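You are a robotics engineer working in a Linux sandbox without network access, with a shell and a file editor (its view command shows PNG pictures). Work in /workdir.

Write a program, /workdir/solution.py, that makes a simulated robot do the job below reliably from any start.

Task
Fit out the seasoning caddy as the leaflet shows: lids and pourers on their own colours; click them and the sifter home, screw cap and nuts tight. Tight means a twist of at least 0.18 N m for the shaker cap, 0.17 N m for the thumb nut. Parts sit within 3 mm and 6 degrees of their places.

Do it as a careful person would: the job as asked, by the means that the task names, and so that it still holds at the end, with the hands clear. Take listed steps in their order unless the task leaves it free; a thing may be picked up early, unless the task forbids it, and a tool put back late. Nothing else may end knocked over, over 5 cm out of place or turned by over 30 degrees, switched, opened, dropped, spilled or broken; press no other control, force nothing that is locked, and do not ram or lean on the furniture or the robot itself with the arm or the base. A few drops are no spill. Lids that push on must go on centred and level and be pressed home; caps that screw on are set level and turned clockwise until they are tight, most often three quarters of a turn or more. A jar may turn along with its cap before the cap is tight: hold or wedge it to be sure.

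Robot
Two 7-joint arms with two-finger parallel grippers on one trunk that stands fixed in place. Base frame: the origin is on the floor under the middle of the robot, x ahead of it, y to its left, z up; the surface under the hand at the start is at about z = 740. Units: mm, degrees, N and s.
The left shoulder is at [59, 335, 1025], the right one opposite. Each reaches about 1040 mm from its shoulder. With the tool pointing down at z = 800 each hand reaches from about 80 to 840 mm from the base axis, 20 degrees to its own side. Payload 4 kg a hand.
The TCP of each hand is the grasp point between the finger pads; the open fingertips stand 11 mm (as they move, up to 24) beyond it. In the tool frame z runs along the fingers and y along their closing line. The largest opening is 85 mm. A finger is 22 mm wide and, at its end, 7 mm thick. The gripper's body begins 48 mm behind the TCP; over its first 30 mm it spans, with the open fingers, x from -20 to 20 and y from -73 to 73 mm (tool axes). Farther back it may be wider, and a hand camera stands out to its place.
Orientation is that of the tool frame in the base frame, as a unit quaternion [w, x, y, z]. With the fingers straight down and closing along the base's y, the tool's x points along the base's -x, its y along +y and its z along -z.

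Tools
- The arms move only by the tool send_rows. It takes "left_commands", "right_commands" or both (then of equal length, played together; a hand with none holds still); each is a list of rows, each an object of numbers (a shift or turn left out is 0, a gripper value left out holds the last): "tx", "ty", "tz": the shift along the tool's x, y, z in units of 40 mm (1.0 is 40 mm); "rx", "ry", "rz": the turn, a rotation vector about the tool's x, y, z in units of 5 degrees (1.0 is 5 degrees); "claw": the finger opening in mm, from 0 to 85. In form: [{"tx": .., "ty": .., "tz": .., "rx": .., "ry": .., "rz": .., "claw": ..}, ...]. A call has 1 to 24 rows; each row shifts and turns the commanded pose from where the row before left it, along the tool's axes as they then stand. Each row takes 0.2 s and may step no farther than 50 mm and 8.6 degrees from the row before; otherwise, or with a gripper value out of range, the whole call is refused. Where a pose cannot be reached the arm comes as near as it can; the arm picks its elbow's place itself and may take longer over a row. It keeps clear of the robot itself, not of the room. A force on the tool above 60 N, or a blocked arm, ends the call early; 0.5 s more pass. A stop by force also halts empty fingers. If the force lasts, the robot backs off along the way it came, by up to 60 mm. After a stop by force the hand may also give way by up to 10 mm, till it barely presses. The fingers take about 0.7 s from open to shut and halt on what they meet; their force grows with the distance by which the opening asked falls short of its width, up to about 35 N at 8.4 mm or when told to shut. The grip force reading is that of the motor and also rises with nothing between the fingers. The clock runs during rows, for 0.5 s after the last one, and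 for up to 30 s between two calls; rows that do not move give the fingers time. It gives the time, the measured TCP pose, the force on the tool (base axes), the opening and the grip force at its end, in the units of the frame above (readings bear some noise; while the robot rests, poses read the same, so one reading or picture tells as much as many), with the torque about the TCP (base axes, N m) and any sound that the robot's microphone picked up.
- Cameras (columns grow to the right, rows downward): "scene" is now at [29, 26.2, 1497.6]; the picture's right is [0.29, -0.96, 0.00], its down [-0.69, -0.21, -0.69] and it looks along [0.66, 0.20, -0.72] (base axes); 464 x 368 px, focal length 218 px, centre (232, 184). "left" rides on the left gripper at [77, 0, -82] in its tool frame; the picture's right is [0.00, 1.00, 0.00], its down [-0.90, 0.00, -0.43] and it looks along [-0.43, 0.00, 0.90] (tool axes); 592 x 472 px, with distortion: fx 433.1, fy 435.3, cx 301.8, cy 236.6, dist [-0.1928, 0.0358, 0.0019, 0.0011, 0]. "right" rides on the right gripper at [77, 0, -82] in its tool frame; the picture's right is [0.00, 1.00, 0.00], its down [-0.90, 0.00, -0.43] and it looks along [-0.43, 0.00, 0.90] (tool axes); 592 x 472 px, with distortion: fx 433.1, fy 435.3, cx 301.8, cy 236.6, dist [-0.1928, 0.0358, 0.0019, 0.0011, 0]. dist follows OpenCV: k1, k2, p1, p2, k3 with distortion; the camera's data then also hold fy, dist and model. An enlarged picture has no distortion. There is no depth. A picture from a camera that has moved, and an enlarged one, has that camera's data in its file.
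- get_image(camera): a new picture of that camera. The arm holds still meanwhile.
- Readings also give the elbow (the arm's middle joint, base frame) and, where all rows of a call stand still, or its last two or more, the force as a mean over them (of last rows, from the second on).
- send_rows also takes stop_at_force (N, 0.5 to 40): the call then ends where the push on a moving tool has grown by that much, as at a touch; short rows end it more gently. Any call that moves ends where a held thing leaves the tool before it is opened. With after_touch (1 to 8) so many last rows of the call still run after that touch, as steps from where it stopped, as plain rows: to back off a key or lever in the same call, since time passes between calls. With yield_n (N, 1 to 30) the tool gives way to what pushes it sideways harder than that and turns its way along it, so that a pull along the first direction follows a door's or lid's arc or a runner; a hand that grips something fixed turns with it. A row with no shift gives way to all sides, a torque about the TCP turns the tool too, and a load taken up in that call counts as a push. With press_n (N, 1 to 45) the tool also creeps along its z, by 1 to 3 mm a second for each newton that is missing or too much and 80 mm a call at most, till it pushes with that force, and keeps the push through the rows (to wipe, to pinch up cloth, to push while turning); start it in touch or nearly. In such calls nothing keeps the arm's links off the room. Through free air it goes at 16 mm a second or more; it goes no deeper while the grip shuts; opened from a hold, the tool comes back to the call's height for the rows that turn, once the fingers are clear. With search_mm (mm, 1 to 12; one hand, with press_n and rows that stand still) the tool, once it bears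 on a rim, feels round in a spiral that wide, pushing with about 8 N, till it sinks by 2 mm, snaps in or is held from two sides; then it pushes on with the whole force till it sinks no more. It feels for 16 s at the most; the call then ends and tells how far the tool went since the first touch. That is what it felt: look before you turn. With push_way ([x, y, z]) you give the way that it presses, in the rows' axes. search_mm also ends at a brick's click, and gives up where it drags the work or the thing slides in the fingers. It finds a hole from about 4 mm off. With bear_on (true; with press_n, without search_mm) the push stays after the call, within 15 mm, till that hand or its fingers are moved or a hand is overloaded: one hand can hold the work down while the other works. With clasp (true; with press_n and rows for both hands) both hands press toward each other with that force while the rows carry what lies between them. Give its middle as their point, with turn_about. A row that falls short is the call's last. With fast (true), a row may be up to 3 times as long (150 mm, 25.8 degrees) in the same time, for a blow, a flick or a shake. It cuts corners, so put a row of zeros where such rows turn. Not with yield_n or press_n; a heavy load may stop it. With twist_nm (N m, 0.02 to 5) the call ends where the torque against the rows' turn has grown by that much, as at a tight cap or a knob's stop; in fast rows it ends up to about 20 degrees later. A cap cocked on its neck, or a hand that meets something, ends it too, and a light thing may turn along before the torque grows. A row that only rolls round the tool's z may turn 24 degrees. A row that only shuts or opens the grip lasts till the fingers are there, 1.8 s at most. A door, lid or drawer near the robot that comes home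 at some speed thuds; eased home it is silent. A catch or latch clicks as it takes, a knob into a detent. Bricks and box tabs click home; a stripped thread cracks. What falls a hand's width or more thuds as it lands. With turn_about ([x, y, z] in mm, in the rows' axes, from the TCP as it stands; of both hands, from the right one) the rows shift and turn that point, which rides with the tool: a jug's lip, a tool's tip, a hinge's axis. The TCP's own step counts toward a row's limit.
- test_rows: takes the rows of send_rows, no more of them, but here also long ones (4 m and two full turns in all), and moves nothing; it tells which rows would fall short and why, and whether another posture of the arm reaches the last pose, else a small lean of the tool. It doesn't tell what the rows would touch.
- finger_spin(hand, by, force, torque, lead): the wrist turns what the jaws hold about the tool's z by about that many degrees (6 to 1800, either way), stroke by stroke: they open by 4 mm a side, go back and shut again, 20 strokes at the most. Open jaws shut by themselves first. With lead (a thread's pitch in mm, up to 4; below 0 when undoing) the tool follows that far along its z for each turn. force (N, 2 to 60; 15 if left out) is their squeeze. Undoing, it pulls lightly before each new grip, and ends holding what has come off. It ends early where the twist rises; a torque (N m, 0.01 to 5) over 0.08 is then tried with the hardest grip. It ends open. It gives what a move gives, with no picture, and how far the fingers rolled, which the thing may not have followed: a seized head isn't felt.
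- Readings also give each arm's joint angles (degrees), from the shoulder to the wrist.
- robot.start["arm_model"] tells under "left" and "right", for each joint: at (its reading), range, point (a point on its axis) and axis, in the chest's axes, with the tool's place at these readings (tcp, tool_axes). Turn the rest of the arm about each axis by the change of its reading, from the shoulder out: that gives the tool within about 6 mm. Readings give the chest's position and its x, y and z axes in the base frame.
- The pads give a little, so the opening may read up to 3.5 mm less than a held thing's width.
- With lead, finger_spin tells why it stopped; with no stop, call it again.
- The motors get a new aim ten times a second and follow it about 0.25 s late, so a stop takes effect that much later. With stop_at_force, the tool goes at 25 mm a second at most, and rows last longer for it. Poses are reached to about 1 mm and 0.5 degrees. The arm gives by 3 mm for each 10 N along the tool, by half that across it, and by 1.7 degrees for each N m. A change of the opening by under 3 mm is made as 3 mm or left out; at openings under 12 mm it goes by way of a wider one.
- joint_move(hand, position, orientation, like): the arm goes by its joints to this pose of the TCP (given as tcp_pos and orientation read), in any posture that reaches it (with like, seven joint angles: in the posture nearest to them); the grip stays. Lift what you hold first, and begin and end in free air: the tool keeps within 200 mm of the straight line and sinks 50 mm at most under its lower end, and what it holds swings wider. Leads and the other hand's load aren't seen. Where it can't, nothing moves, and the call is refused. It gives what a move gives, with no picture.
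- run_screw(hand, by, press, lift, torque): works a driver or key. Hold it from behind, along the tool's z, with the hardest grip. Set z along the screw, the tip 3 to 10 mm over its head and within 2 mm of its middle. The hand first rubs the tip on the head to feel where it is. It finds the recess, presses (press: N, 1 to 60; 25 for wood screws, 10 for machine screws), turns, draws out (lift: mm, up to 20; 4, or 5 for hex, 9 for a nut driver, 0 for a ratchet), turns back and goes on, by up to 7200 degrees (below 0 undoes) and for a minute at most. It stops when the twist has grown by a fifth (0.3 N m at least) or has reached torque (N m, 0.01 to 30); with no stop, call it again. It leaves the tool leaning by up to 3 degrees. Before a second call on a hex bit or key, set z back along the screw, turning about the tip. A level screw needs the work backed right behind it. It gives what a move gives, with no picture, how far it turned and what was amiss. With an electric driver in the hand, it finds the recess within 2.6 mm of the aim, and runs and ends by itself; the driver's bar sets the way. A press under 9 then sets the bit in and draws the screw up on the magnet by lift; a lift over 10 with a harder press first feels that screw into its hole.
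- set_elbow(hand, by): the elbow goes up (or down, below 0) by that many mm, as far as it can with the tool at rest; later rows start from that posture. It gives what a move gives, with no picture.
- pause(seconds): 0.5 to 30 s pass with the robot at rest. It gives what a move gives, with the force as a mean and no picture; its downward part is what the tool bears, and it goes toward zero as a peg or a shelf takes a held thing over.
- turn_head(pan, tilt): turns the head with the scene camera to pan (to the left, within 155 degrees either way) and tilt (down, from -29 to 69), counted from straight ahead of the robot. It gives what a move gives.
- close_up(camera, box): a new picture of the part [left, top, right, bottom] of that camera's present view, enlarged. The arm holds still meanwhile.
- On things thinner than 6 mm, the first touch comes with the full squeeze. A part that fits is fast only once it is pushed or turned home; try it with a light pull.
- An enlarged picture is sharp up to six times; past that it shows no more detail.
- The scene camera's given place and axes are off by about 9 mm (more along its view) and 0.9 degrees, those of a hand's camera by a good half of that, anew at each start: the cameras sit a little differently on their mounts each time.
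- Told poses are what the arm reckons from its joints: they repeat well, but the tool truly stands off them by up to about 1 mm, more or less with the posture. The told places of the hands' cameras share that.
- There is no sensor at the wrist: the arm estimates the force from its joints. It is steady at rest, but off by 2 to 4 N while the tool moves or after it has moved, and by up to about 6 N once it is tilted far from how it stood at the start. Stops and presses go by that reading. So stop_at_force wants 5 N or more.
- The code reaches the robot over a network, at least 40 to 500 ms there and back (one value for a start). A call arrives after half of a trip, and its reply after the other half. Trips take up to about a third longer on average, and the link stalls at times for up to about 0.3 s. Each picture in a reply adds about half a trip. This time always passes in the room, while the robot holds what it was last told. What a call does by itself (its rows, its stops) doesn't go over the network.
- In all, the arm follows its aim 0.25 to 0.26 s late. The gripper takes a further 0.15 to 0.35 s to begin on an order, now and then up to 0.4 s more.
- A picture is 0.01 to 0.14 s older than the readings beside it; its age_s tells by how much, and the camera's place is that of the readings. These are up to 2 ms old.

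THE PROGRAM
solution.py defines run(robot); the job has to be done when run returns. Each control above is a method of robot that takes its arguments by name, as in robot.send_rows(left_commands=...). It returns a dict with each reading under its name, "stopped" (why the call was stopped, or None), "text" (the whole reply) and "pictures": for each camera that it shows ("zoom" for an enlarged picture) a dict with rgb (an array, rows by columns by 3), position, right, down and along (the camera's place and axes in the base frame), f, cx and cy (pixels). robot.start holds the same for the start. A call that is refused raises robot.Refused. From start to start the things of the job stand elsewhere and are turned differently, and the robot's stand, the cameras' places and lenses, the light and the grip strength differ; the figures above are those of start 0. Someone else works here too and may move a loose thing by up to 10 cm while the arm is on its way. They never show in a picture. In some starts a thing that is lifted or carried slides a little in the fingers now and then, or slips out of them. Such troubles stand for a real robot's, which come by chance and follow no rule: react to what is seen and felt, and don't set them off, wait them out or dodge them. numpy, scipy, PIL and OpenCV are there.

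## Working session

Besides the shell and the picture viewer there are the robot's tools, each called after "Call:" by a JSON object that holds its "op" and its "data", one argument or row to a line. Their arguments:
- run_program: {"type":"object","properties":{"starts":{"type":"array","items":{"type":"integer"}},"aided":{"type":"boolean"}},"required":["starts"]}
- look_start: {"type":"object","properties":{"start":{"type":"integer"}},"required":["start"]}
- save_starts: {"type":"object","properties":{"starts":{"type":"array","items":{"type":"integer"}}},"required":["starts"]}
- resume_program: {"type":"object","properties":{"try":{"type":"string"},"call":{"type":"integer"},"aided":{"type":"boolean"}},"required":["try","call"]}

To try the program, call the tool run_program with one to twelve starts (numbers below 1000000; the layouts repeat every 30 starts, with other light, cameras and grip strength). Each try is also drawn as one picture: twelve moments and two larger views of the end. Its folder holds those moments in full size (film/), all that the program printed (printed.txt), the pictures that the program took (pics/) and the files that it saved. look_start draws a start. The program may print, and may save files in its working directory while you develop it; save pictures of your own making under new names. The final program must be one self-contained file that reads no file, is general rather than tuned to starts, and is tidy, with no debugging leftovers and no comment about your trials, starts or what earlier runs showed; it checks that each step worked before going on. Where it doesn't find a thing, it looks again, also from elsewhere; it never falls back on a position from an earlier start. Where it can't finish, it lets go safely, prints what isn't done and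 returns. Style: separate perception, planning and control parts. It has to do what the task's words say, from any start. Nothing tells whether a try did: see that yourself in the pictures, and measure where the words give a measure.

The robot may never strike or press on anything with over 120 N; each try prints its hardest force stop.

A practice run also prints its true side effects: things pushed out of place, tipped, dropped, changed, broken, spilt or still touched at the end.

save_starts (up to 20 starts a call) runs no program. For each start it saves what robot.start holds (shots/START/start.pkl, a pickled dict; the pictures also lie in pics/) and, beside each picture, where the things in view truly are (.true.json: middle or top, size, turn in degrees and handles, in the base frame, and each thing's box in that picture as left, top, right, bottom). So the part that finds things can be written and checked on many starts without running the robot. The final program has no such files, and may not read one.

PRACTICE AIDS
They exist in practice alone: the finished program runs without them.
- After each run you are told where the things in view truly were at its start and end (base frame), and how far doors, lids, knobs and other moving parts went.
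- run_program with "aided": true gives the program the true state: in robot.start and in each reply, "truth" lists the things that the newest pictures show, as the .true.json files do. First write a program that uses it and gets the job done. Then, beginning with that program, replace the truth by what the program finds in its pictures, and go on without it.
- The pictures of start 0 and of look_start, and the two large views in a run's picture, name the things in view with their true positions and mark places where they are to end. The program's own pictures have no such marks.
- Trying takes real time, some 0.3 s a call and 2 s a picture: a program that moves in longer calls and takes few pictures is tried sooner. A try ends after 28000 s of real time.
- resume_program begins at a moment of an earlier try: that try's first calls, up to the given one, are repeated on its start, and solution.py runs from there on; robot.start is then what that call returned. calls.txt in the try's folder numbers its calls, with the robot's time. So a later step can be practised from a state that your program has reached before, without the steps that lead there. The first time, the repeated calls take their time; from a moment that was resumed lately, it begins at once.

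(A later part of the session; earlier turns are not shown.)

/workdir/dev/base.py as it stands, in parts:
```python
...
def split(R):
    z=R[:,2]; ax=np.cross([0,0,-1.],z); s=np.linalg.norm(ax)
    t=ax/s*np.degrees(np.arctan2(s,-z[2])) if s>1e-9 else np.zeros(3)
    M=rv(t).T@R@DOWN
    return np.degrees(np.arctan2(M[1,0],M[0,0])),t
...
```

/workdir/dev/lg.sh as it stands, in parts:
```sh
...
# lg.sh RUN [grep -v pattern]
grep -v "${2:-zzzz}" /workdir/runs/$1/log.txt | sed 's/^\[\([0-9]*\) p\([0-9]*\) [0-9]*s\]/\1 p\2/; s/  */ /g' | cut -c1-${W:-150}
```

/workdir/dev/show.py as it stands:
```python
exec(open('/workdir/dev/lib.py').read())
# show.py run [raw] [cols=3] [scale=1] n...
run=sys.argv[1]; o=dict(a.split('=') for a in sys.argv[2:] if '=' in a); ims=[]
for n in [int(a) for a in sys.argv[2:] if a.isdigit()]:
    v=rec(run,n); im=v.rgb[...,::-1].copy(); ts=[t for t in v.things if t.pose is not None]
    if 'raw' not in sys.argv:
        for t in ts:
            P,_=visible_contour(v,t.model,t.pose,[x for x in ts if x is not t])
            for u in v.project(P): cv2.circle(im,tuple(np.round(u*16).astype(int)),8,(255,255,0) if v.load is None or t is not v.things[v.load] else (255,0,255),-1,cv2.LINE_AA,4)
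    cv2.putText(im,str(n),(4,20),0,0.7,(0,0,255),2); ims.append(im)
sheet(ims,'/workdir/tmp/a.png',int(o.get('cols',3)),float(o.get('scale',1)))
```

```bash
cd /workdir; for s in 0 2 4 5 6 7 8; do echo == $s; grep -E "lower|step [0-2] " runs/023_start$s/log.txt | sed 's/^\[[0-9]* p[0-9]* [0-9]*s\]//; s/  */ /g' | grep -E "step|-0.50|1.70 23" | cut -c1-110; done; python3 dev/show.py 023_start3 cols=3 scale=0.9 17 18 19 20 21 24
```

```text
== 0
 =========== step 0 long divider call 33 real 102
 lower 1.70 23 [ 2.08 -0.28 22.35] [-1.3 1.2 1.2] [-0.31 -0.04 0.22]
 lower 1.20 -0.50 [ 1.49 -0.1 0.14] [-0.6 0.5 4.6] [0.05 0.2 0.18]
 =========== step 1 short divider call 57 real 167
 lower 1.70 23 [ 2.56 -0.26 22.58] [ 0.6 -0.6 1.6] [-0.11 -0.01 0.01]
 lower 1.20 -0.50 [ 1.95 -0.25 -0.07] [2. 0.5 5.7] [-0.24 0.33 0.09]
 =========== step 2 short divider call 94 real 252
 lower 1.70 23 [ 1.26 0.74 22.9 ] [-0.4 0.1 0.9] [-0.19 -0.04 0.09]
 lower 1.20 -0.50 [0.75 0.42 0.93] [0.3 1.5 6.5] [-0.23 0.34 0.17]
== 2
 =========== step 0 long divider call 33 real 103
 lower 1.70 23 [ 1.65 0.01 22.52] [0.5 1.3 0.1] [-0.04 -0.05 -0.02]
 lower 1.20 -0.50 [ 1.58 -0.26 0.91] [-0.5 -1.5 4.8] [ 0.23 -0.09 -0.05]
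 =========== step 1 short divider call 57 real 172
 lower 1.70 23 [ 1.64 0.15 23.06] [ 0.4 -1.7 -1.8] [ 0.25 0.22 -0.07]
 lower 1.20 -0.50 [2.15 0.13 0.2 ] [-1. -0.6 3. ] [ 0.08 0.1 -0.04]
 =========== step 2 short divider call 80 real 229
 lower 1.70 23 [ 2.07 0.05 23.02] [0. 1.3 1.1] [-0.07 0.11 -0.09]
 lower 1.20 -0.50 [ 2.15 -0.35 0.02] [-1.1 -0.5 4.5] [ 0.31 0.02 -0.04]
== 4
 =========== step 0 long divider call 33 real 106
 lower 1.70 23 [ 1.63 0.72 22.19] [-0.8 0.6 1. ] [-0.17 -0.29 0.13]
 lower 1.20 -0.50 [1.89 0.03 0.88] [-1.8 0. 2.2] [ 0.21 -0.52 0.18]
 =========== step 1 short divider call 57 real 173
 lower 1.70 23 [ 1.61 0.03 22.75] [-1.5 0.6 0.4] [-0.02 -0.44 0.25]
 lower 1.20 -0.50 [1.59 0.12 1.29] [-2.4 -2.2 2.9] [ 0.35 -0.24 0.08]
 =========== step 2 short divider call 80 real 226
 lower 1.70 23 [ 1.89 0.62 22.74] [-0.9 -0.2 0.8] [ 0.16 -0.4 0.13]
 lower 1.20 -0.50 [1.4 0.34 0.28] [-0.5 -1.1 4.5] [ 0.33 -0.25 0.12]
== 5
 =========== step 0 long divider call 33 real 99
 lower 1.70 23 [ 1.52 0.54 23.05] [ 0.9 0.3 -1. ] [ 0.04 0.25 -0.05]
 lower 1.20 -0.50 [1.27 0.61 0.44] [-0.1 1.3 2.9] [-0.02 0.01 0.13]
 =========== step 1 short divider call 57 real 164
 lower 1.70 23 [ 2.06 -0.06 22.62] [-0.2 0.8 -0.4] [-0.29 0.2 0. ]
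 lower 1.20 -0.50 [ 1.08 -0.23 6.12] [0.1 1.7 0.2] [-0.39 0.08 -0.02]
 =========== step 2 short divider call 100 real 254
 lower 1.70 23 [ 1.41 -0.01 22.66] [ 0. -0.1 -1.9] [-0.14 -0.03 0.13]
 lower 1.20 -0.50 [-0.12 -0.01 2.15] [0.8 1. 4.8] [-0.09 0.24 0.09]
== 6
 =========== step 0 long divider call 33 real 105
 lower 1.70 23 [ 1.17 0.35 22.63] [ 0. 1. -0.6] [ 0.18 -0.25 0.22]
 lower 1.20 -0.50 [1.05 0.51 0.92] [-1.8 -0.8 5.5] [ 0.31 -0.18 0.36]
 =========== step 1 short divider call 57 real 176
 lower 1.70 23 [ 1.56 -0.41 22.13] [ 0.4 1.3 -3.1] [ 0.12 -0.11 0.07]
 lower 1.20 -0.50 [ 2.06 -0.42 -0.07] [-1. 0.1 2.9] [ 0.12 -0.03 0.24]
 =========== step 2 short divider call 83 real 233
 lower 1.70 23 [ 2.31 0.69 23.73] [-1.5 0.1 -0.9] [ 0.08 -0.28 0.11]
 lower 1.20 -0.50 [1.52 0.41 4.08] [-0.8 -0.6 1.5] [ 0.25 -0.11 0.06]
== 7
 =========== step 0 long divider call 33 real 95
 lower 1.70 23 [ 1.89 -0.34 22.35] [ 0.3 -1. -0.8] [ 0.2 0.02 -0.08]
 lower 1.20 -0.50 [ 1.67 -0.18 0.54] [-0.4 0.1 0.8] [ 0.25 -0.03 0.02]
 =========== step 1 short divider call 57 real 157
 lower 1.70 23 [ 2.23 -0.62 22.77] [-1.3 -0.8 -0.5] [-0.05 -0.16 -0.03]
 lower 1.20 -0.50 [ 1.5 -0.54 -0.24] [2.6 1.1 2.2] [-0.21 0.46 0.07]
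 =========== step 2 short divider call 80 real 206
 lower 1.70 23 [ 2.4 -0.06 22.34] [0.6 0.2 0.2] [-0.12 0.09 -0.02]
 lower 1.20 -0.50 [ 1.13 -0.05 0.71] [-2.4 0. 3.1] [-0.06 -0.07 -0.02]
== 8
 =========== step 0 long divider call 33 real 103
 lower 1.70 23 [ 2.14 -0.27 22.35] [ 1.5 -0.1 0.8] [-0.12 0.1 0.09]
 lower 1.20 -0.50 [1.54 0.32 0.64] [-0.7 -1.6 6.4] [ 0.31 -0.07 0.09]
 =========== step 1 short divider call 58 real 173
 lower 1.70 23 [ 2.51 -0.16 22.88] [0. 1.2 1.2] [-0.14 -0.01 0.11]
 lower 1.20 -0.50 [ 1.47 -0.06 -0.23] [2. 0.1 5.6] [-0.06 0.23 0.08]
 =========== step 2 short divider call 82 real 228
```

View /workdir/tmp/a.png

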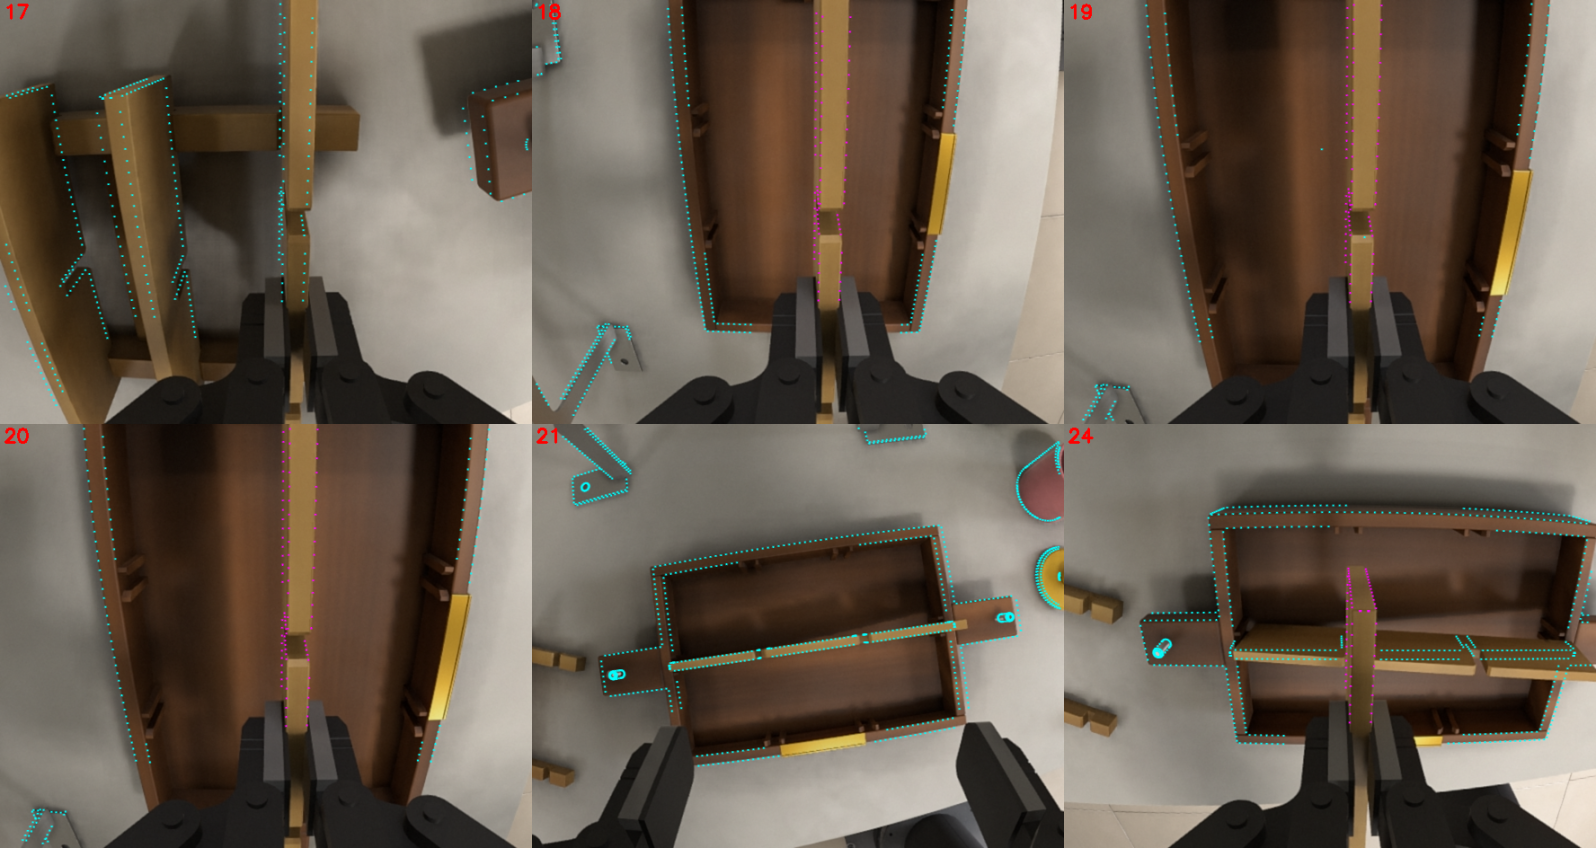

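```bash
cd /workdir; for x in "0 64" "4 153" "5 66" "5 413" "8 90"; do set -- $x; echo == $x; grep -v "in hand" runs/023_start$1/log.txt | awk -v c=$2 '{n=substr($1,2)+0; if (n>=c-9 && n<=c+12) print}' | sed 's/^\[\([0-9]*\) p\([0-9]*\) \([0-9]*s\)\]/\1 p\2 \3/; s/  */ /g' | cut -c1-120; done; sed -n 150,154p runs/023_start4/calls.txt | cut -c1-300
```

```text
== 0 64
57 p20 111s refresh tray [-0.5 0.95 0. ] 0.01 0.75
57 p20 111s =========== step 1 short divider call 57 real 167
57 p20 111s plan short divider left [694.77 486.32 792.44] 170.32 [ 0. -0. 0.]
59 p21 114s found short divider 0.72 [672.84 489.67 746. ] 170.02
62 p21 119s grip 6.00 33.9
63 p22 119s refresh short divider [ 0.37 -0.78 0. ] 0.31 0.73
63 p22 119s held [-22.01 0.57 46.92] seen [ 1.3 -0.1 -0.79] [0.14 1.35 0. ]
64 p22 121s <send_rows> stopped in row 3 (left hand): the held thing left the tool; the commanded pose is now the measur
64 p22 121s TROUBLE the left hand was stopped: stopped in row 3 (left hand): the held thing left the tool; the commanded
68 p23 128s refresh tray [-0.13 0.31 0. ] 0.03 0.78
68 p23 128s plan short divider left [716.9 485.4 792.44] 180.00 [ 0. -0. 0.]
70 p24 132s found short divider 0.39 [676.19 488.5 746. ] 170.33
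70 p24 132s plan short divider left [697.87 484.81 792.44] 170.33 [ 0. -0. 0.]
72 p25 134s found short divider 0.69 [676.07 488.82 746. ] 170.28
76 p25 140s grip 6.00 33.2
== 4 153
144 p40 240s refresh tray [0.41 0.36 0. ] -0.01 0.68
144 p40 240s refresh green cruet [-0.18 0.59 0. ] 0.00 0.41
144 p40 240s placed [-0.19 -0.61 -0. ]
144 p40 240s =========== step 5 shaker call 144 real 413
144 p40 240s plan shaker right [ 779.51 -208.11 807.01] -170.00 [ 1.74 -9.85 0. ]
146 p41 243s found shaker 0.55 [ 780.88 -208.8 740. ] 0.00
149 p41 249s grip 53.10 31.0
150 p42 249s refresh shaker [ 1.08 -2.27 0. ] 0.00 0.68
150 p42 249s held [-10. 1.88 66.62] seen [ 0.14 -0.32 -0.03] [0.27 0.08 0. ]
153 p42 254s <send_rows> stopped in row 7 (right hand): the held thing left the tool; the commanded pose is now the meas
153 p42 254s TROUBLE the right hand was stopped: stopped in row 7 (right hand): the held thing left the tool; the comman
157 p43 263s refresh tray [-1.92 0.68 0. ] 0.06 0.81
157 p43 263s plan shaker right [693.16 -51.78 807.01] -230.00 [-7.66 -6.43 0. ]
160 p44 272s refresh shaker [-2.74 3.81 0. ] 0.00 0.27
== 5 66
57 p20 100s refresh tray [0.8 1.71 0. ] -0.04 0.80
57 p20 100s =========== step 1 short divider call 57 real 164
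57 p20 100s plan short divider left [619.12 484.18 792.44] 166.11 [ 0. -0. 0.]
59 p21 102s found short divider 0.83 [597.21 489.81 746. ] 165.99
62 p21 107s grip 5.90 27.6
63 p22 107s refresh short divider [0.33 0.2 0. ] -0.06 0.72
63 p22 107s held [-21.87 -0.14 46.47] seen [ 1.02 0.06 -0.2 ] [-0.09 1.28 0. ]
66 p22 111s <send_rows> stopped in row 7 (left hand): the held thing left the tool; the commanded pose is now the measur
66 p22 111s TROUBLE the left hand was stopped: stopped in row 7 (left hand): the held thing left the tool; the commanded
70 p23 117s refresh tray [-0.04 -0.09 0. ] 0.01 0.79
70 p23 117s plan short divider left [648.4 310.25 790.96] 180.00 [20. -0. 0.]
72 p24 119s refresh short divider [ 0.1 -0.6 0. ] 0.27 0.28
74 p25 121s found short divider 0.33 [631.19 385.23 746. ] 164.12
74 p25 121s plan short divider left [652.35 379.21 792.44] 164.12 [ 0. -0. 0.]
76 p26 124s refresh short divider [2.53 1.15 0. ] -0.13 0.44
== 5 413
404 p89 594s refresh tray [ 0.09 -0.28 0. ] -0.00 0.81
404 p89 594s refresh pink pot [ 0.54 -0.36 0. ] -0.00 0.67
404 p89 594s placed [ 0.02 0.46 -0. ]
404 p89 594s =========== step 12 yellow pot call 404 real 1002
404 p89 594s plan yellow pot right [ 677.45 -123.96 805.88] -160.00 [ 1.71 -4.7 0. ]
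407 p90 601s found yellow pot 0.48 [ 676.5 -123.35 740. ] 0.00
410 p90 607s grip 56.10 28.5
411 p91 607s refresh yellow pot [-1.02 0.78 0. ] 0.00 0.65
411 p91 607s held [-5.54 -0.8 65.84] seen [ 0.6 0.11 -0.17] [-0.1 0.7 -0. ]
413 p91 610s <send_rows> stopped in row 4 (right hand): the held thing left the tool; the commanded pose is now the meas
413 p91 610s TROUBLE the right hand was stopped: stopped in row 4 (right hand): the held thing left the tool; the comman
418 p92 619s refresh tray [0.51 0.23 0. ] 0.02 0.80
418 p92 619s plan yellow pot right [633.9 -36.15 805.88] -150.00 [ 2.5 -4.33 0. ]
421 p93 626s refresh yellow pot [-0.33 -0.25 0. ] 0.00 0.06
423 p94 628s found yellow pot 0.56 [ 669.6 -109.35 740. ] 0.00
423 p94 628s plan yellow pot right [ 668.94 -109.58 805.88] -160.00 [ 1.71 -4.7 0. ]
425 p95 630s found yellow pot 0.46 [ 668.97 -107.99 740. ] 0.00
== 8 90
82 p25 151s refresh tray [0.98 0.12 0. ] 0.03 0.73
82 p25 151s =========== step 2 short divider call 82 real 228
82 p25 151s plan short divider left [716.53 528.18 792.44] 189.13 [ 0. -0. 0.]
84 p26 154s found short divider 0.78 [694.39 523.8 746. ] 8.78
87 p26 160s grip 6.00 41.1
88 p27 160s refresh short divider [0.15 0.14 0. ] 0.06 0.81
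88 p27 160s held [-22.76 -0.1 46.98] seen [ 1.31 0. -0.41] [0.01 1.03 0. ]
90 p27 163s <send_rows> stopped in row 1 (left hand): the held thing left the tool; the commanded pose is now the measur
90 p27 163s TROUBLE the left hand was stopped: stopped in row 1 (left hand): the held thing left the tool; the commanded
94 p28 170s refresh tray [-0.13 0.05 0. ] -0.00 0.77
94 p28 170s TROUBLE there is no way to grip the short divider
96 p29 171s refresh tray [-0.25 -0.16 0. ] 0.01 0.75
96 p29 171s TROUBLE there is no way to grip the short divider
98 p30 172s refresh tray [0.18 0.18 0. ] -0.02 0.79
98 p30 172s TROUBLE there is no way to grip the short divider
98 p30 172s Traceback (most recent call last):
98 p30 172s END real 263
150 249.1 s get_image
151 250.5 s send_rows
152 251.8 s send_rows
153 253.9 s send_rows
154 257.2 s send_rows
```

```bash
cd /workdir; grep -v "in hand" runs/023_start7/log.txt | awk '{n=substr($1,2)+0; if (n>=172 && n<=204) print}' | sed 's/^\[\([0-9]*\) p\([0-9]*\) \([0-9]*s\)\]/\1 p\2/; s/  */ /g' | cut -c1-120; python3 dev/show.py 023_start7 cols=3 scale=0.9 49 50 51 52 53 56
```

```text
172 p48 found black pourer 0.47 [449.44 88.3 740. ] 0.00
175 p48 grip 25.20 30.1
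176 p49 refresh black pourer [-0.1 0.09 0. ] 0.00 0.57
176 p49 held [ 0.11 0.11 32.42] seen [-0.6 0.05 1.74] [0.02 1.96 0. ]
179 p50 slide [ 0.33 -0.02 -0.4 ] [-0. -0.11 0. ]
179 p50 refresh black cruet [-0.1 1.01 0. ] -0.00 0.44
182 p51 slide [ 1.3 -0.12 -2.3 ] [-0.01 -1.4 -0. ]
182 p51 miss [ 1.58 -1.19 2.25] [ 0.63 1.13 -0.17]
185 p52 slide [ 1.06 0.03 -2.61] [-0.03 -2.63 -0. ]
185 p52 miss [ 1.13 -0.77 3.05] [ 1.34 2.47 -0.17]
188 p53 slide [ 0.14 0.06 -0.18] [-0.03 -0.04 0. ]
188 p53 miss [ 0.2 -0.02 0.2 ] [-0.21 -0.03 -0.15]
190 p53 down [ 0.17 -0.41 4.76] [-2. -0.3 8.7]
190 p53 TROUBLE the black pourer did not go down
193 p54 refresh tray [-0.32 0.83 0. ] 0.11 0.74
195 p55 slide [-1.5 0.05 2.2 ] [-0. 0.46 -0. ]
195 p55 refresh black cruet [-1.88 -0.75 0. ] -0.00 0.42
198 p56 slide [ 1.42 0.04 -2.02] [-0.03 -0.32 0. ]
198 p56 miss [ 1.86 -0.93 2.36] [-0.07 0.16 0.03]
201 p57 slide [ 0.22 0. -0.23] [-0.03 0.02 0. ]
201 p57 miss [0.24 0.21 0.07] [-0.06 0.16 0.03]
203 p57 down [ 0.46 -0.26 4.67] [-0.3 -0.6 8.8]
203 p57 TROUBLE the black pourer did not go down
```

View /workdir/tmp/a.png

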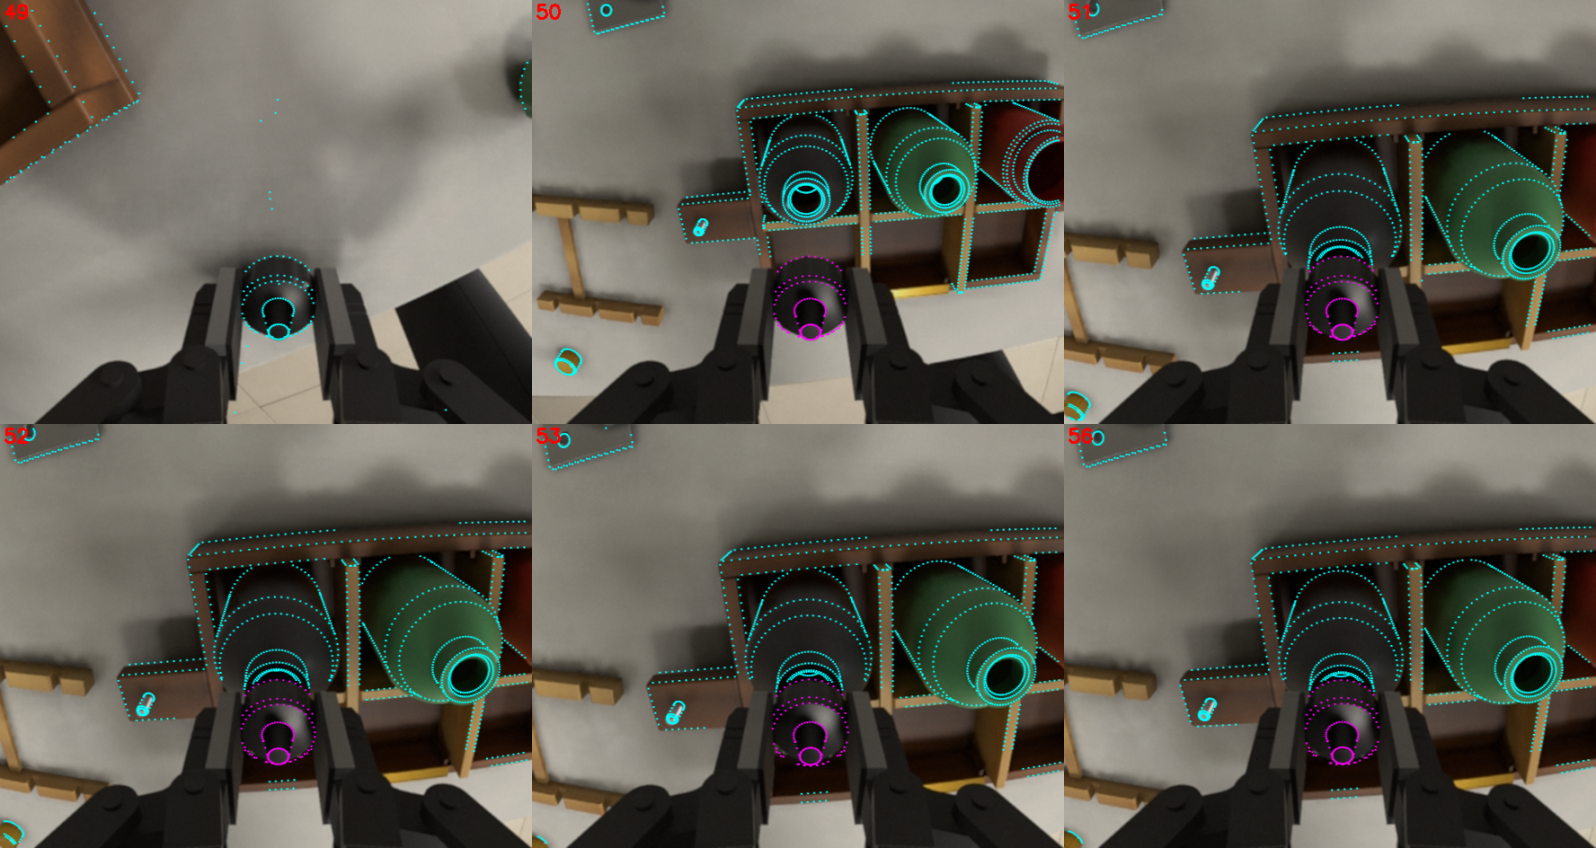

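```bash
cd /workdir; cat > dev/sl.py <<'E'
import re,sys,glob,numpy as np
for f in sorted(glob.glob('/workdir/runs/%s/log.txt'%sys.argv[1])):
    step=''; 
    for l in open(f):
        if '=====' in l: step=l.split('step')[1].split('call')[0]
        if ' slide ' in l:
            v=np.array(re.findall(r'-?\d+\.\d*',l.split('slide')[1]),float)
            if np.linalg.norm(v[:3])>float(sys.argv[2]) or np.linalg.norm(v[3:])>float(sys.argv[2]): print(f.split('/')[-2],step,l.split(']')[0],v.round(1))
E
python3 dev/sl.py '023*' 1.6; head -c 900 shots/*/pics/*left.true.json 2>/dev/null | head -40
```

```text
023_start0  2 short divider  [107 p33 184s [ 0.7 -0.1  0.8  0.1  2.2 -0. ]
023_start2  6 black pourer  [176 p49 328s [ 1.5  0.  -2.3 -0.  -0.7  0. ]
023_start2  7 green pourer  [207 p55 375s [ 1.2 -0.  -2.  -0.  -0.8 -0. ]
023_start2  8 sifter  [241 p62 426s [-0.2  0.1  0.1 -0.  -1.8 -0. ]
023_start2  11 pink pot  [361 p78 655s [-0.6  0.   3.   0.   0.5 -0. ]
023_start2  13 blue lid  [403 p89 725s [-0.3  0.  -0.8 -0.  -1.6 -0. ]
023_start2  16 handle  [495 p107 866s [ 2.4  0.1 -1.2 -0.   0.8  0. ]
023_start3  2 short divider  [96 p31 148s [-0.8 -0.2 -1.7  0.1 -1.2  0. ]
023_start5  2 short divider  [113 p35 170s [ 0.4  0.   0.1 -0.1  1.6  0. ]
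023_start5  6 black pourer  [206 p57 300s [ 0.5  0.1 -1.9 -0.  -2.3 -0. ]
023_start5  8 sifter  [274 p71 384s [-0.3  0.1  0.1 -0.1 -1.9 -0. ]
023_start5  18 thumb nut  [704 p153 1059s [ 0.5 -0.  -0.4  0.   1.8 -0. ]
023_start6  2 short divider  [93 p29 164s [ 0.8 -0.2 -2.4 -0.  -0.1  0. ]
023_start6  2 short divider  [96 p30 167s [ 0.  -0.  -1.9 -0.  -0.5  0. ]
023_start6  6 black pourer  [184 p50 310s [-0.2 -0.  -0.9 -0.  -1.8  0. ]
023_start7  0 long divider  [44 p18 83s [ 1.7  0.2 -0.   0.  -0.9  0. ]
023_start7  3 black cruet  [119 p34 190s [-1.7  0.1 -0.3 -0.  -0.9 -0. ]
023_start7  6 black pourer  [182 p51 277s [ 1.3 -0.1 -2.3 -0.  -1.4 -0. ]
023_start7  6 black pourer  [185 p52 279s [ 1.1  0.  -2.6 -0.  -2.6 -0. ]
023_start7  6 black pourer  [195 p55 290s [-1.5  0.   2.2 -0.   0.5 -0. ]
023_start7  6 black pourer  [198 p56 293s [ 1.4  0.  -2.  -0.  -0.3  0. ]
023_start7  6 black pourer  [208 p59 304s [-1.2 -0.   1.7 -0.   0.2  0. ]
023_start7  6 black pourer  [211 p60 306s [ 1.2  0.  -1.9 -0.  -0.5  0. ]
023_start7  6 black pourer  [218 p62 316s [-1.3  0.   2.   0.   0.5  0. ]
023_start7  6 black pourer  [221 p63 319s [ 1.4  0.  -1.9 -0.  -0.1  0. ]
==> shots/0/pics/000_left.true.json <==
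{"time_s": 0.0, "things": [{"name": "caddy tray", "centre": [569.0, 213.0, 764.0], "size": [332.0, 158.0, 48.0], "yaw": -77.0, "tilt": 0, "foot_top_z": [740.0, 788.0], "box": [119, 100, 512, 327]}, {"name": "long divider", "centre": [667.0, 448.0, 767.0], "size": [209.0, 6.0, 42.0], "yaw": -10.0, "tilt": 0, "foot_top_z": [746.0, 788.0], "box": [519, 212, 610, 365]}, {"name": "short divider", "centre": [674.0, 489.0, 767.0], "size": [139.0, 6.0, 42.0], "yaw": -10.0, "tilt": 0, "foot_top_z": [746.0, 788.0], "box": [542, 252, 629, 391]}, {"name": "short divider", "centre": [681.0, 530.0, 767.0], "size": [139.0, 6.0, 42.0], "yaw": -10.0, "tilt": 0, "foot_top_z": [746.0, 788.0], "box": [576, 261, 630, 393]}, {"name": "salt pot", "centre": [760.0, -166.0, 772.0], "size": [56.0, 56.0, 64.0], "yaw": -76.0, "tilt": 0, "foot_top_z": [740.0, 804.0], "box": [-20, 344, 20, 418]}, {"name": "sugar pot"
==> shots/1/pics/000_left.true.json <==
{"time_s": 0.0, "things": [{"name": "caddy tray", "centre": [605.0, 224.0, 764.0], "size": [332.0, 158.0, 48.0], "yaw": -87.0, "tilt": 0, "foot_top_z": [740.0, 788.0], "box": [250, 202, 554, 351]}, {"name": "long divider", "centre": [609.0, 454.0, 767.0], "size": [209.0, 6.0, 42.0], "yaw": 6.0, "tilt": 0, "foot_top_z": [746.0, 788.0], "box": [565, 192, 623, 365]}, {"name": "short divider", "centre": [605.0, 496.0, 767.0], "size": [139.0, 6.0, 42.0], "yaw": 6.0, "tilt": 0, "foot_top_z": [746.0, 788.0], "box": [598, 219, 630, 337]}, {"name": "short divider", "centre": [600.0, 538.0, 767.0], "size": [139.0, 6.0, 42.0], "yaw": 6.0, "tilt": 0, "foot_top_z": [746.0, 788.0]}, {"name": "salt pot", "centre": [671.0, -210.0, 772.0], "size": [56.0, 56.0, 64.0], "yaw": -89.0, "tilt": 0, "foot_top_z": [740.0, 804.0], "box": [3, 296, 72, 368]}, {"name": "sugar pot",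 "centre": [677.0, -32.0, 772.0], "s
==> shots/10/pics/000_left.true.json <==
{"time_s": 0.0, "things": [{"name": "caddy tray", "centre": [589.0, 203.0, 764.0], "size": [332.0, 158.0, 48.0], "yaw": -76.0, "tilt": 0, "foot_top_z": [740.0, 788.0], "box": [161, 107, 543, 337]}, {"name": "long divider", "centre": [595.0, 443.0, 767.0], "size": [209.0, 6.0, 42.0], "yaw": 19.0, "tilt": 0, "foot_top_z": [746.0, 788.0], "box": [582, 126, 618, 341]}, {"name": "short divider", "centre": [581.0, 482.0, 767.0], "size": [139.0, 6.0, 42.0], "yaw": 19.0, "tilt": 0, "foot_top_z": [746.0, 788.0], "box": [622, 152, 629, 280]}, {"name": "short divider", "centre": [568.0, 522.0, 767.0], "size": [139.0, 6.0, 42.0], "yaw": 19.0, "tilt": 0, "foot_top_z": [746.0, 788.0]}, {"name": "salt pot", "centre": [709.0, -254.0, 772.0], "size": [56.0, 56.0, 64.0], "yaw": -97.0, "tilt": 0, "foot_top_z": [740.0, 804.0]}, {"name": "sugar pot", "centre": [669.0, -31.0, 772.0], "size": [56.0, 56.0, 64.0
==> shots/11/pics/000_left.true.json <==
{"time_s": 0.0, "things": [{"name": "caddy tray", "centre": [598.0, 215.0, 764.0], "size": [332.0, 158.0, 48.0], "yaw": -101.0, "tilt": 0, "foot_top_z": [740.0, 788.0], "box": [148, 118, 538, 341]}, {"name": "long divider", "centre": [631.0, 448.0, 767.0], "size": [209.0, 6.0, 42.0], "yaw": 8.0, "tilt": 0, "foot_top_z": [746.0, 788.0], "box": [563, 157, 627, 374]}, {"name": "short divider", "centre": [624.0, 489.0, 767.0], "size": [139.0, 6.0, 42.0], "yaw": 8.0, "tilt": 0, "foot_top_z": [746.0, 788.0], "box": [603, 193, 629, 338]}, {"name": "short divider", "centre": [618.0, 531.0, 767.0], "size": [139.0, 6.0, 42.0], "yaw": 8.0, "tilt": 0, "foot_top_z": [746.0, 788.0]}, {"name": "salt pot", "centre": [679.0, -249.0, 772.0], "size": [56.0, 56.0, 64.0], "yaw": -87.0, "tilt":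 0, "foot_top_z": [740.0, 804.0]}, {"name": "sugar pot", "centre": [676.0, -31.0, 772.0], "size": [56.0, 56.0, 64.0],
==> shots/12/pics/000_left.true.json <==
{"time_s": 0.0, "things": [{"name": "caddy tray", "centre": [607.0, 194.0, 764.0], "size": [332.0, 158.0, 48.0], "yaw": -87.0, "tilt": 0, "foot_top_z": [740.0, 788.0], "box": [217, 209, 557, 369]}, {"name": "long divider", "centre": [669.0, 431.0, 767.0], "size": [209.0, 6.0, 42.0], "yaw": -23.0, "tilt": 0, "foot_top_z": [746.0, 788.0], "box": [542, 261, 630, 399]}, {"name": "short divider", "centre": [685.0, 469.0, 767.0], "size": [139.0, 6.0, 42.0], "yaw": -23.0, "tilt": 0, "foot_top_z": [746.0, 788.0], "box": [568, 320, 628, 407]}, {"name": "short divider", "centre": [702.0, 508.0, 767.0], "size": [139.0, 6.0, 42.0], "yaw": -23.0, "tilt": 0, "foot_top_z": [746.0, 788.0], "box": [590, 360, 625, 413]}, {"name": "salt pot", "centre": [686.0, -228.0, 772.0], "size": [56.0, 56.0, 64.0], "yaw": -99.0, "tilt": 0, "foot_top_z": [740.0, 804.0], "box": [-22, 313, 48, 392]}, {"name": "sugar pot"
==> shots/13/pics/000_left.true.json <==
{"time_s": 0.0, "things": [{"name": "caddy tray", "centre": [585.0, 220.0, 764.0], "size": [332.0, 158.0, 48.0], "yaw": -85.0, "tilt": 0, "foot_top_z": [740.0, 788.0], "box": [219, 183, 536, 345]}, {"name": "long divider", "centre": [625.0, 445.0, 767.0], "size": [209.0, 6.0, 42.0], "yaw": -1.0, "tilt": 0, "foot_top_z": [746.0, 788.0], "box": [544, 209, 605, 350]}, {"name": "short divider", "centre": [626.0, 487.0, 767.0], "size": [139.0, 6.0, 42.0], "yaw": -1.0, "tilt": 0, "foot_top_z": [746.0, 788.0], "box": [568, 239, 628, 359]}, {"name": "short divider", "centre": [627.0, 529.0, 767.0], "size": [139.0, 6.0, 42.0], "yaw": -1.0, "tilt": 0, "foot_top_z": [746.0, 788.0], "box": [596, 242, 630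, 357]}, {"name": "salt pot", "centre": [710.0, -230.0, 772.0], "size": [56.0, 56.0, 64.0], "yaw": -70.0, "tilt": 0, "foot_top_z": [740.0, 804.0], "box": [-20, 323, 48, 395]}, {"name": "sugar pot", "
==> shots/14/pics/000_left.true.json <==
{"time_s": 0.0, "things": [{"name": "caddy tray", "centre": [566.0, 204.0, 764.0], "size": [332.0, 158.0, 48.0], "yaw": -106.0, "tilt": 0, "foot_top_z": [740.0, 788.0], "box": [172, 68, 536, 305]}, {"name": "long divider", "centre": [625.0, 426.0, 767.0], "size": [209.0, 6.0, 42.0], "yaw": 3.0, "tilt": 0, "foot_top_z": [746.0, 788.0], "box": [546, 147, 619, 356]}, {"name": "short divider", "centre": [622.0, 468.0, 767.0], "size": [139.0, 6.0, 42.0], "yaw": 3.0, "tilt": 0, "foot_top_z": [746.0, 788.0], "box": [586, 184, 629, 326]}, {"name": "short divider", "centre": [620.0, 510.0, 767.0], "size": [139.0, 6.0, 42.0], "yaw": 3.0, "tilt": 0, "foot_top_z": [746.0, 788.0], "box": [618, 268, 629, 311]}, {"name": "salt pot", "centre": [675.0, -227.0, 772.0], "size": [56.0, 56.0, 64.0], "yaw": -111.0, "tilt": 0, "foot_top_z": [740.0, 804.0], "box": [-24, 259, -1, 313]}, {"name": "sugar pot", "ce
==> shots/15/pics/000_left.true.json <==
{"time_s": 0.0, "things": [{"name": "caddy tray", "centre": [572.0, 199.0, 764.0], "size": [332.0, 158.0, 48.0], "yaw": -94.0, "tilt": 0, "foot_top_z": [740.0, 788.0], "box": [107, 120, 515, 319]}, {"name": "long divider", "centre": [600.0, 446.0, 767.0], "size": [209.0, 6.0, 42.0], "yaw": 12.0, "tilt": 0, "foot_top_z": [746.0, 788.0], "box": [559, 142, 610, 366]}, {"name": "short divider", "centre": [591.0, 487.0, 767.0], "size": [139.0, 6.0, 42.0], "yaw": 12.0, "tilt": 0, "foot_top_z": [746.0, 788.0], "box": [599, 173, 628, 329]}, {"name": "short divider", "centre": [582.0, 528.0, 767.0], "size": [139.0, 6.0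, 42.0], "yaw": 12.0, "tilt": 0, "foot_top_z": [746.0, 788.0]}, {"name": "salt pot", "centre": [664.0, -256.0, 772.0], "size": [56.0, 56.0, 64.0], "yaw": -87.0, "tilt": 0, "foot_top_z": [740.0, 804.0]}, {"name": "sugar pot", "centre": [709.0, -41.0, 772.0], "size": [56.0, 56.0, 64.0
==> shots/16/pics/000_left.true.json <==
{"time_s": 0.0, "things": [{"name": "caddy tray", "centre": [569.0, 223.0, 764.0], "size": [332.0, 158.0, 48.0], "yaw": -87.0, "tilt": 0, "foot_top_z": [740.0, 788.0], "box": [224, 164, 535, 318]}, {"name": "long divider", "centre": [683.0, 441.0, 767.0], "size": [209.0, 6.0, 42.0], "yaw": -3.0, "tilt": 0, "foot_top_z": [746.0, 788.0], "box": [531, 246, 586, 362]}, {"name": "short divider", "centre": [685.0, 483.0, 767.0], "size": [139.0, 6.0, 42.0], "yaw": -3.0, "tilt": 0, "foot_top_z": [746.0, 788.0], "box": [548, 274, 606, 384]}, {"name": "short divider", "centre": [687.0, 525.0, 767.0], "size": [139.0, 6.0, 42.0], "yaw": -3.0, "tilt": 0, "foot_top_z": [746.0, 788.0], "box": [575, 274, 629, 383]}, {"name": "salt pot", "centre": [758.0, -149.0, 772.0], "size": [56.0, 56.0, 64.0], "yaw": -86.0, "tilt": 0, "foot_top_z": [740.0, 804.0]}, {"name": "sugar pot", "centre": [700.0, -40.0, 772.
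==> shots/17/pics/000_left.true.json <==
{"time_s": 0.0, "things": [{"name": "caddy tray", "centre": [578.0, 216.0, 764.0], "size": [332.0, 158.0, 48.0], "yaw": -101.0, "tilt": 0, "foot_top_z": [740.0, 788.0], "box": [103, 124, 457, 323]}, {"name": "long divider", "centre": [535.0, 443.0, 767.0], "size": [209.0, 6.0, 42.0], "yaw": -11.0, "tilt": 0, "foot_top_z": [746.0, 788.0], "box": [474, 68, 589, 298]}, {"name": "short divider", "centre": [543.0, 484.0, 767.0], "size": [139.0, 6.0, 42.0], "yaw": -11.0, "tilt": 0, "foot_top_z": [746.0, 788.0], "box": [523, 118, 610, 272]}, {"name": "short divider", "centre": [551.0, 525.0, 767.0], "size": [139.0, 6.0, 42.0], "yaw": -11.0, "tilt": 0, "foot_top_z": [746.0, 788.0], "box": [555, 129, 629, 278]}, {"name": "salt pot", "centre": [723.0, -212.0, 772.0], "size": [56.0, 56.0, 64.0], "yaw": -126.0, "tilt": 0, "foot_top_z": [740.0, 804.0]}, {"name": "sugar pot", "centre": [689.0, -42.0, 
==> shots/18/pics/000_left.true.json <==
{"time_s": 0.0, "things": [{"name": "caddy tray", "centre": [566.0, 185.0, 764.0], "size": [332.0, 158.0, 48.0], "yaw": -90.0, "tilt": 0, "foot_top_z": [740.0, 788.0], "box": [147, 95, 530, 273]}, {"name": "long divider", "centre": [634.0, 425.0, 767.0], "size": [209.0, 6.0, 42.0], "yaw": 13.0, "tilt": 0, "foot_top_z": [746.0, 788.0], "box": [554, 153, 595, 354]}, {"name": "short divider", "centre": [625.0, 466.0, 767.0], "size": [139.0, 6.0, 42.0], "yaw": 13.0, "tilt": 0, "foot_top_z": [746.0, 788.0], "box": [589, 180, 628, 320]}, {"name": "short divider", "centre": [616.0, 507.0, 767.0], "size": [139.0, 6.0, 42.0], "yaw": 13.0, "tilt": 0, "foot_top_z": [746.0, 788.0], "box": [621, 239, 630, 296]}, {"name": "salt pot", "centre": [688.0, -249.0, 772.0], "size": [56.0, 56.0, 64.0], "yaw": -80.0, "tilt": 0, "foot_top_z":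 [740.0, 804.0], "box": [-24, 273, -15, 305]}, {"name": "sugar pot", "
==> shots/19/pics/000_left.true.json <==
{"time_s": 0.0, "things": [{"name": "caddy tray", "centre": [566.0, 208.0, 764.0], "size": [332.0, 158.0, 48.0], "yaw": -98.0, "tilt": 0, "foot_top_z": [740.0, 788.0], "box": [104, 103, 489, 307]}, {"name": "long divider", "centre": [644.0, 443.0, 767.0], "size": [209.0, 6.0, 42.0], "yaw": 0.0, "tilt": 0, "foot_top_z": [746.0, 788.0], "box": [509, 180, 581, 368]}, {"name": "short divider", "centre": [644.0, 485.0, 767.0], "size": [139.0, 6.0, 42.0], "yaw": 0.0, "tilt": 0, "foot_top_z": [746.0, 788.0], "box": [544, 216, 609, 357]}, {"name": "short divider", "centre": [645.0, 527.0, 767.0], "size": [139.0, 6.0, 42.0], "yaw": 0.0, "tilt": 0, "foot_top_z": [746.0, 788.0], "box": [576, 217, 629, 355]}, {"name": "salt pot", "centre": [675.0, -208.0, 772.0], "size": [56.0, 56.0, 64.0], "yaw": -112.0, "tilt": 0, "foot_top_z": [740.0, 804.0]}, {"name": "sugar pot", "centre": [673.0, -12.0, 772.0]
==> shots/2/pics/000_left.true.json <==
{"time_s": 0.0, "things": [{"name": "caddy tray", "centre": [613.0, 217.0, 764.0], "size": [332.0, 158.0, 48.0], "yaw": -87.0, "tilt": 0, "foot_top_z": [740.0, 788.0], "box": [177, 149, 550, 332]}, {"name": "long divider", "centre": [578.0, 445.0, 767.0], "size": [209.0, 6.0, 42.0], "yaw": 8.0, "tilt": 0, "foot_top_z": [746.0, 788.0], "box": [575, 94, 628, 322]}, {"name": "short divider", "centre": [573.0, 487.0, 767.0], "size": [139.0, 6.0, 42.0], "yaw": 8.0, "tilt": 0, "foot_top_z": [746.0, 788.0], "box": [620, 215, 629, 272]}, {"name": "short divider", "centre": [567.0, 529.0, 767.0], "size": [139.0, 6.0, 42.0], "yaw": 8.0, "tilt": 0, "foot_top_z": [746.0, 788.0]}, {"name": "salt pot", "centre": [667.0, -221.0, 772.0], "size": [56.0, 56.0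, 64.0], "yaw": -90.0, "tilt": 0, "foot_top_z": [740.0, 804.0], "box": [-24, 271, -14, 305]}, {"name": "sugar pot", "centre": [710.0, -2.0, 772.0], "
==> shots/3/pics/000_left.true.json <==
{"time_s": 0.0, "things": [{"name": "caddy tray", "centre": [578.0, 203.0, 764.0], "size": [332.0, 158.0, 48.0], "yaw": -96.0, "tilt": 0, "foot_top_z": [740.0, 788.0], "box": [121, 130, 529, 335]}, {"name": "long divider", "centre": [571.0, 441.0, 767.0], "size": [209.0, 6.0, 42.0], "yaw": -23.0, "tilt": 0, "foot_top_z": [746.0, 788.0], "box": [523, 150, 627, 343]}, {"name": "short divider", "centre": [588.0, 479.0, 767.0], "size": [139.0, 6.0, 42.0], "yaw": -23.0, "tilt": 0, "foot_top_z": [746.0, 788.0], "box": [577, 227, 630, 326]}, {"name": "short divider", "centre": [604.0, 518.0, 767.0], "size": [139.0, 6.0, 42.0], "yaw": -23.0, "tilt": 0, "foot_top_z": [746.0, 788.0], "box": [606, 288, 629, 336]}, {"name": "salt pot", "centre": [704.0, -239.0, 772.0], "size": [56.0, 56.0, 64.0], "yaw": -92.0, "tilt": 0, "foot_top_z": [740.0, 804.0]}, {"name": "sugar pot", "centre": [662.0, -44.0, 7
==> shots/4/pics/000_left.true.json <==
{"time_s": 0.0, "things": [{"name": "caddy tray", "centre": [590.0, 195.0, 764.0], "size": [332.0, 158.0, 48.0], "yaw": -95.0, "tilt": 0, "foot_top_z": [740.0, 788.0], "box": [148, 119, 567, 329]}, {"name": "long divider", "centre": [556.0, 448.0, 767.0], "size": [209.0, 6.0, 42.0], "yaw": -30.0, "tilt": 0, "foot_top_z": [746.0, 788.0], "box": [570, 200, 629, 305]}, {"name": "short divider", "centre": [577.0, 484.0, 767.0], "size": [139.0, 6.0, 42.0], "yaw": -30.0, "tilt": 0, "foot_top_z": [746.0, 788.0]}, {"name": "short divider", "centre": [598.0, 521.0, 767.0], "size": [139.0, 6.0, 42.0], "yaw": -30.0, "tilt": 0, "foot_top_z": [746.0, 788.0]}, {"name": "salt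 pot", "centre": [682.0, -205.0, 772.0], "size": [56.0, 56.0, 64.0], "yaw": -108.0, "tilt": 0, "foot_top_z": [740.0, 804.0], "box": [-23, 296, -9, 327]}, {"name": "sugar pot", "centre": [685.0, -42.0, 772.0], "size": [56.0, 56.0, 6
==> shots/5/pics/000_left.true.json <==
{"time_s": 0.0, "things": [{"name": "caddy tray", "centre": [601.0, 219.0, 764.0], "size": [332.0, 158.0, 48.0], "yaw": -97.0, "tilt": 0, "foot_top_z": [740.0, 788.0], "box": [194, 127, 568, 332]}, {"name": "long divider", "centre": [587.0, 448.0, 767.0], "size": [209.0, 6.0, 42.0], "yaw": -14.0, "tilt": 0, "foot_top_z": [746.0, 788.0], "box": [566, 183, 629, 332]}, {"name": "short divider", "centre": [597.0, 489.0, 767.0], "size": [139.0, 6.0, 42.0], "yaw": -14.0, "tilt": 0, "foot_top_z": [746.0, 788.0], "box": [616, 265, 630, 300]}, {"name": "short divider", "centre": [607.0, 530.0, 767.0], "size": [139.0, 6.0, 42.0], "yaw": -14.0, "tilt": 0, "foot_top_z": [746.0, 788.0]}, {"name": "salt pot", "centre": [671.0, -252.0, 772.0], "size": [56.0, 56.0, 64.0], "yaw": -78.0, "tilt": 0, "foot_top_z": [740.0, 804.0]}, {"name": "sugar pot", "centre": [669.0, -8.0, 772.0], "size": [56.0, 56.0, 64
==> shots/6/pics/000_left.true.json <==
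{"time_s": 0.0, "things": [{"name": "caddy tray", "centre": [605.0, 210.0, 764.0], "size": [332.0, 158.0, 48.0], "yaw": -88.0, "tilt": 0, "foot_top_z": [740.0, 788.0], "box": [182, 141, 574, 327]}, {"name": "long divider", "centre": [630.0, 442.0, 767.0], "size": [209.0, 6.0, 42.0], "yaw": 14.0, "tilt": 0, "foot_top_z": [746.0, 788.0], "box": [592, 154, 627, 367]}, {"name": "short divider", "centre": [620.0, 483.0, 767.0], "size": [139.0, 6.0, 42.0], "yaw": 14.0, "tilt": 0, "foot_top_z": [746.0, 788.0]}, {"name": "short divider", "centre": [610.0, 523.0, 767.0], "size": [139.0, 6.0, 42.0], "yaw": 14.0, "tilt": 0, "foot_top_z": [746.0, 788.0]}, {"name": "salt pot", "centre": [766.0, -220.0, 772.0], "size": [56.0, 56.0, 64.0], "yaw": -124.0, "tilt": 0, "foot_top_z": [740.0, 804.0], "box": [-21, 335, 21, 412]}, {"name": "sugar pot", "centre": [689.0, -21.0, 772.0], "size": [56.0, 56.0, 64.0
==> shots/7/pics/000_left.true.json <==
{"time_s": 0.0, "things": [{"name": "caddy tray", "centre": [616.0, 196.0, 764.0], "size": [332.0, 158.0, 48.0], "yaw": -95.0, "tilt": 0, "foot_top_z": [740.0, 788.0], "box": [210, 209, 510, 358]}, {"name": "long divider", "centre": [584.0, 431.0, 767.0], "size": [209.0, 6.0, 42.0], "yaw": -15.0, "tilt": 0, "foot_top_z": [746.0, 788.0], "box": [517, 170, 624, 349]}, {"name": "short divider", "centre": [594.0, 472.0, 767.0], "size": [139.0, 6.0, 42.0], "yaw": -15.0, "tilt": 0, "foot_top_z": [746.0, 788.0], "box": [557, 211, 629, 332]}, {"name": "short divider", "centre": [605.0, 513.0, 767.0], "size": [139.0, 6.0, 42.0], "yaw": -15.0, "tilt": 0, "foot_top_z": [746.0, 788.0], "box": [584, 242, 630, 337]}, {"name": "salt pot", "centre": [674.0, -202.0, 772.0], "size": [56.0, 56.0, 64.0], "yaw": -92.0, "tilt": 0, "foot_top_z": [740.0, 804.0], "box": [-1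, 296, 67, 368]}, {"name": "sugar pot",
==> shots/8/pics/000_left.true.json <==
{"time_s": 0.0, "things": [{"name": "caddy tray", "centre": [561.0, 212.0, 764.0], "size": [332.0, 158.0, 48.0], "yaw": -98.0, "tilt": 0, "foot_top_z": [740.0, 788.0], "box": [222, 151, 530, 319]}, {"name": "long divider", "centre": [707.0, 441.0, 767.0], "size": [209.0, 6.0, 42.0], "yaw": 9.0, "tilt": 0, "foot_top_z": [746.0, 788.0], "box": [529, 268, 570, 405]}, {"name": "short divider", "centre": [701.0, 482.0, 767.0], "size": [139.0, 6.0, 42.0], "yaw": 9.0, "tilt": 0, "foot_top_z": [746.0, 788.0], "box": [558, 287, 598, 393]}, {"name": "short divider", "centre": [694.0, 524.0, 767.0], "size": [139.0, 6.0, 42.0], "yaw": 9.0, "tilt": 0, "foot_top_z": [746.0, 788.0], "box": [584, 281, 627, 387]}, {"name": "salt pot", "centre": [686.0, -201.0, 772.0], "size": [56.0, 56.0, 64.0], "yaw": -97.0, "tilt": 0, "foot_top_z": [740.0, 804.0], "box": [6, 302, 73, 373]}, {"name": "sugar pot", "centr
==> shots/9/pics/000_left.true.json <==
{"time_s": 0.0, "things": [{"name": "caddy tray", "centre": [596.0, 191.0, 764.0], "size": [332.0, 158.0, 48.0], "yaw": -105.0, "tilt": 0, "foot_top_z": [740.0, 788.0], "box": [170, 109, 560, 350]}, {"name": "long divider", "centre": [719.0, 434.0, 767.0], "size": [209.0, 6.0, 42.0], "yaw": -11.0, "tilt": 0, "foot_top_z": [746.0, 788.0], "box": [548, 263, 630, 427]}, {"name": "short divider", "centre": [727.0, 476.0, 767.0], "size": [139.0, 6.0, 42.0], "yaw": -11.0, "tilt": 0, "foot_top_z": [746.0, 788.0], "box": [585, 330, 627, 420]}, {"name": "short divider", "centre": [735.0, 517.0, 767.0], "size": [139.0, 6.0, 42.0], "yaw": -11.0, "tilt": 0, "foot_top_z": [746.0, 788.0]}, {"name": "salt pot", "centre": [746.0, -245.0, 772.0], "size": [56.0, 56.0, 64.0], "yaw": -81.0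, "tilt": 0, "foot_top_z": [740.0, 804.0], "box": [-21, 335, -2, 381]}, {"name": "sugar pot", "centre": [694.0, -46.0, 7
```

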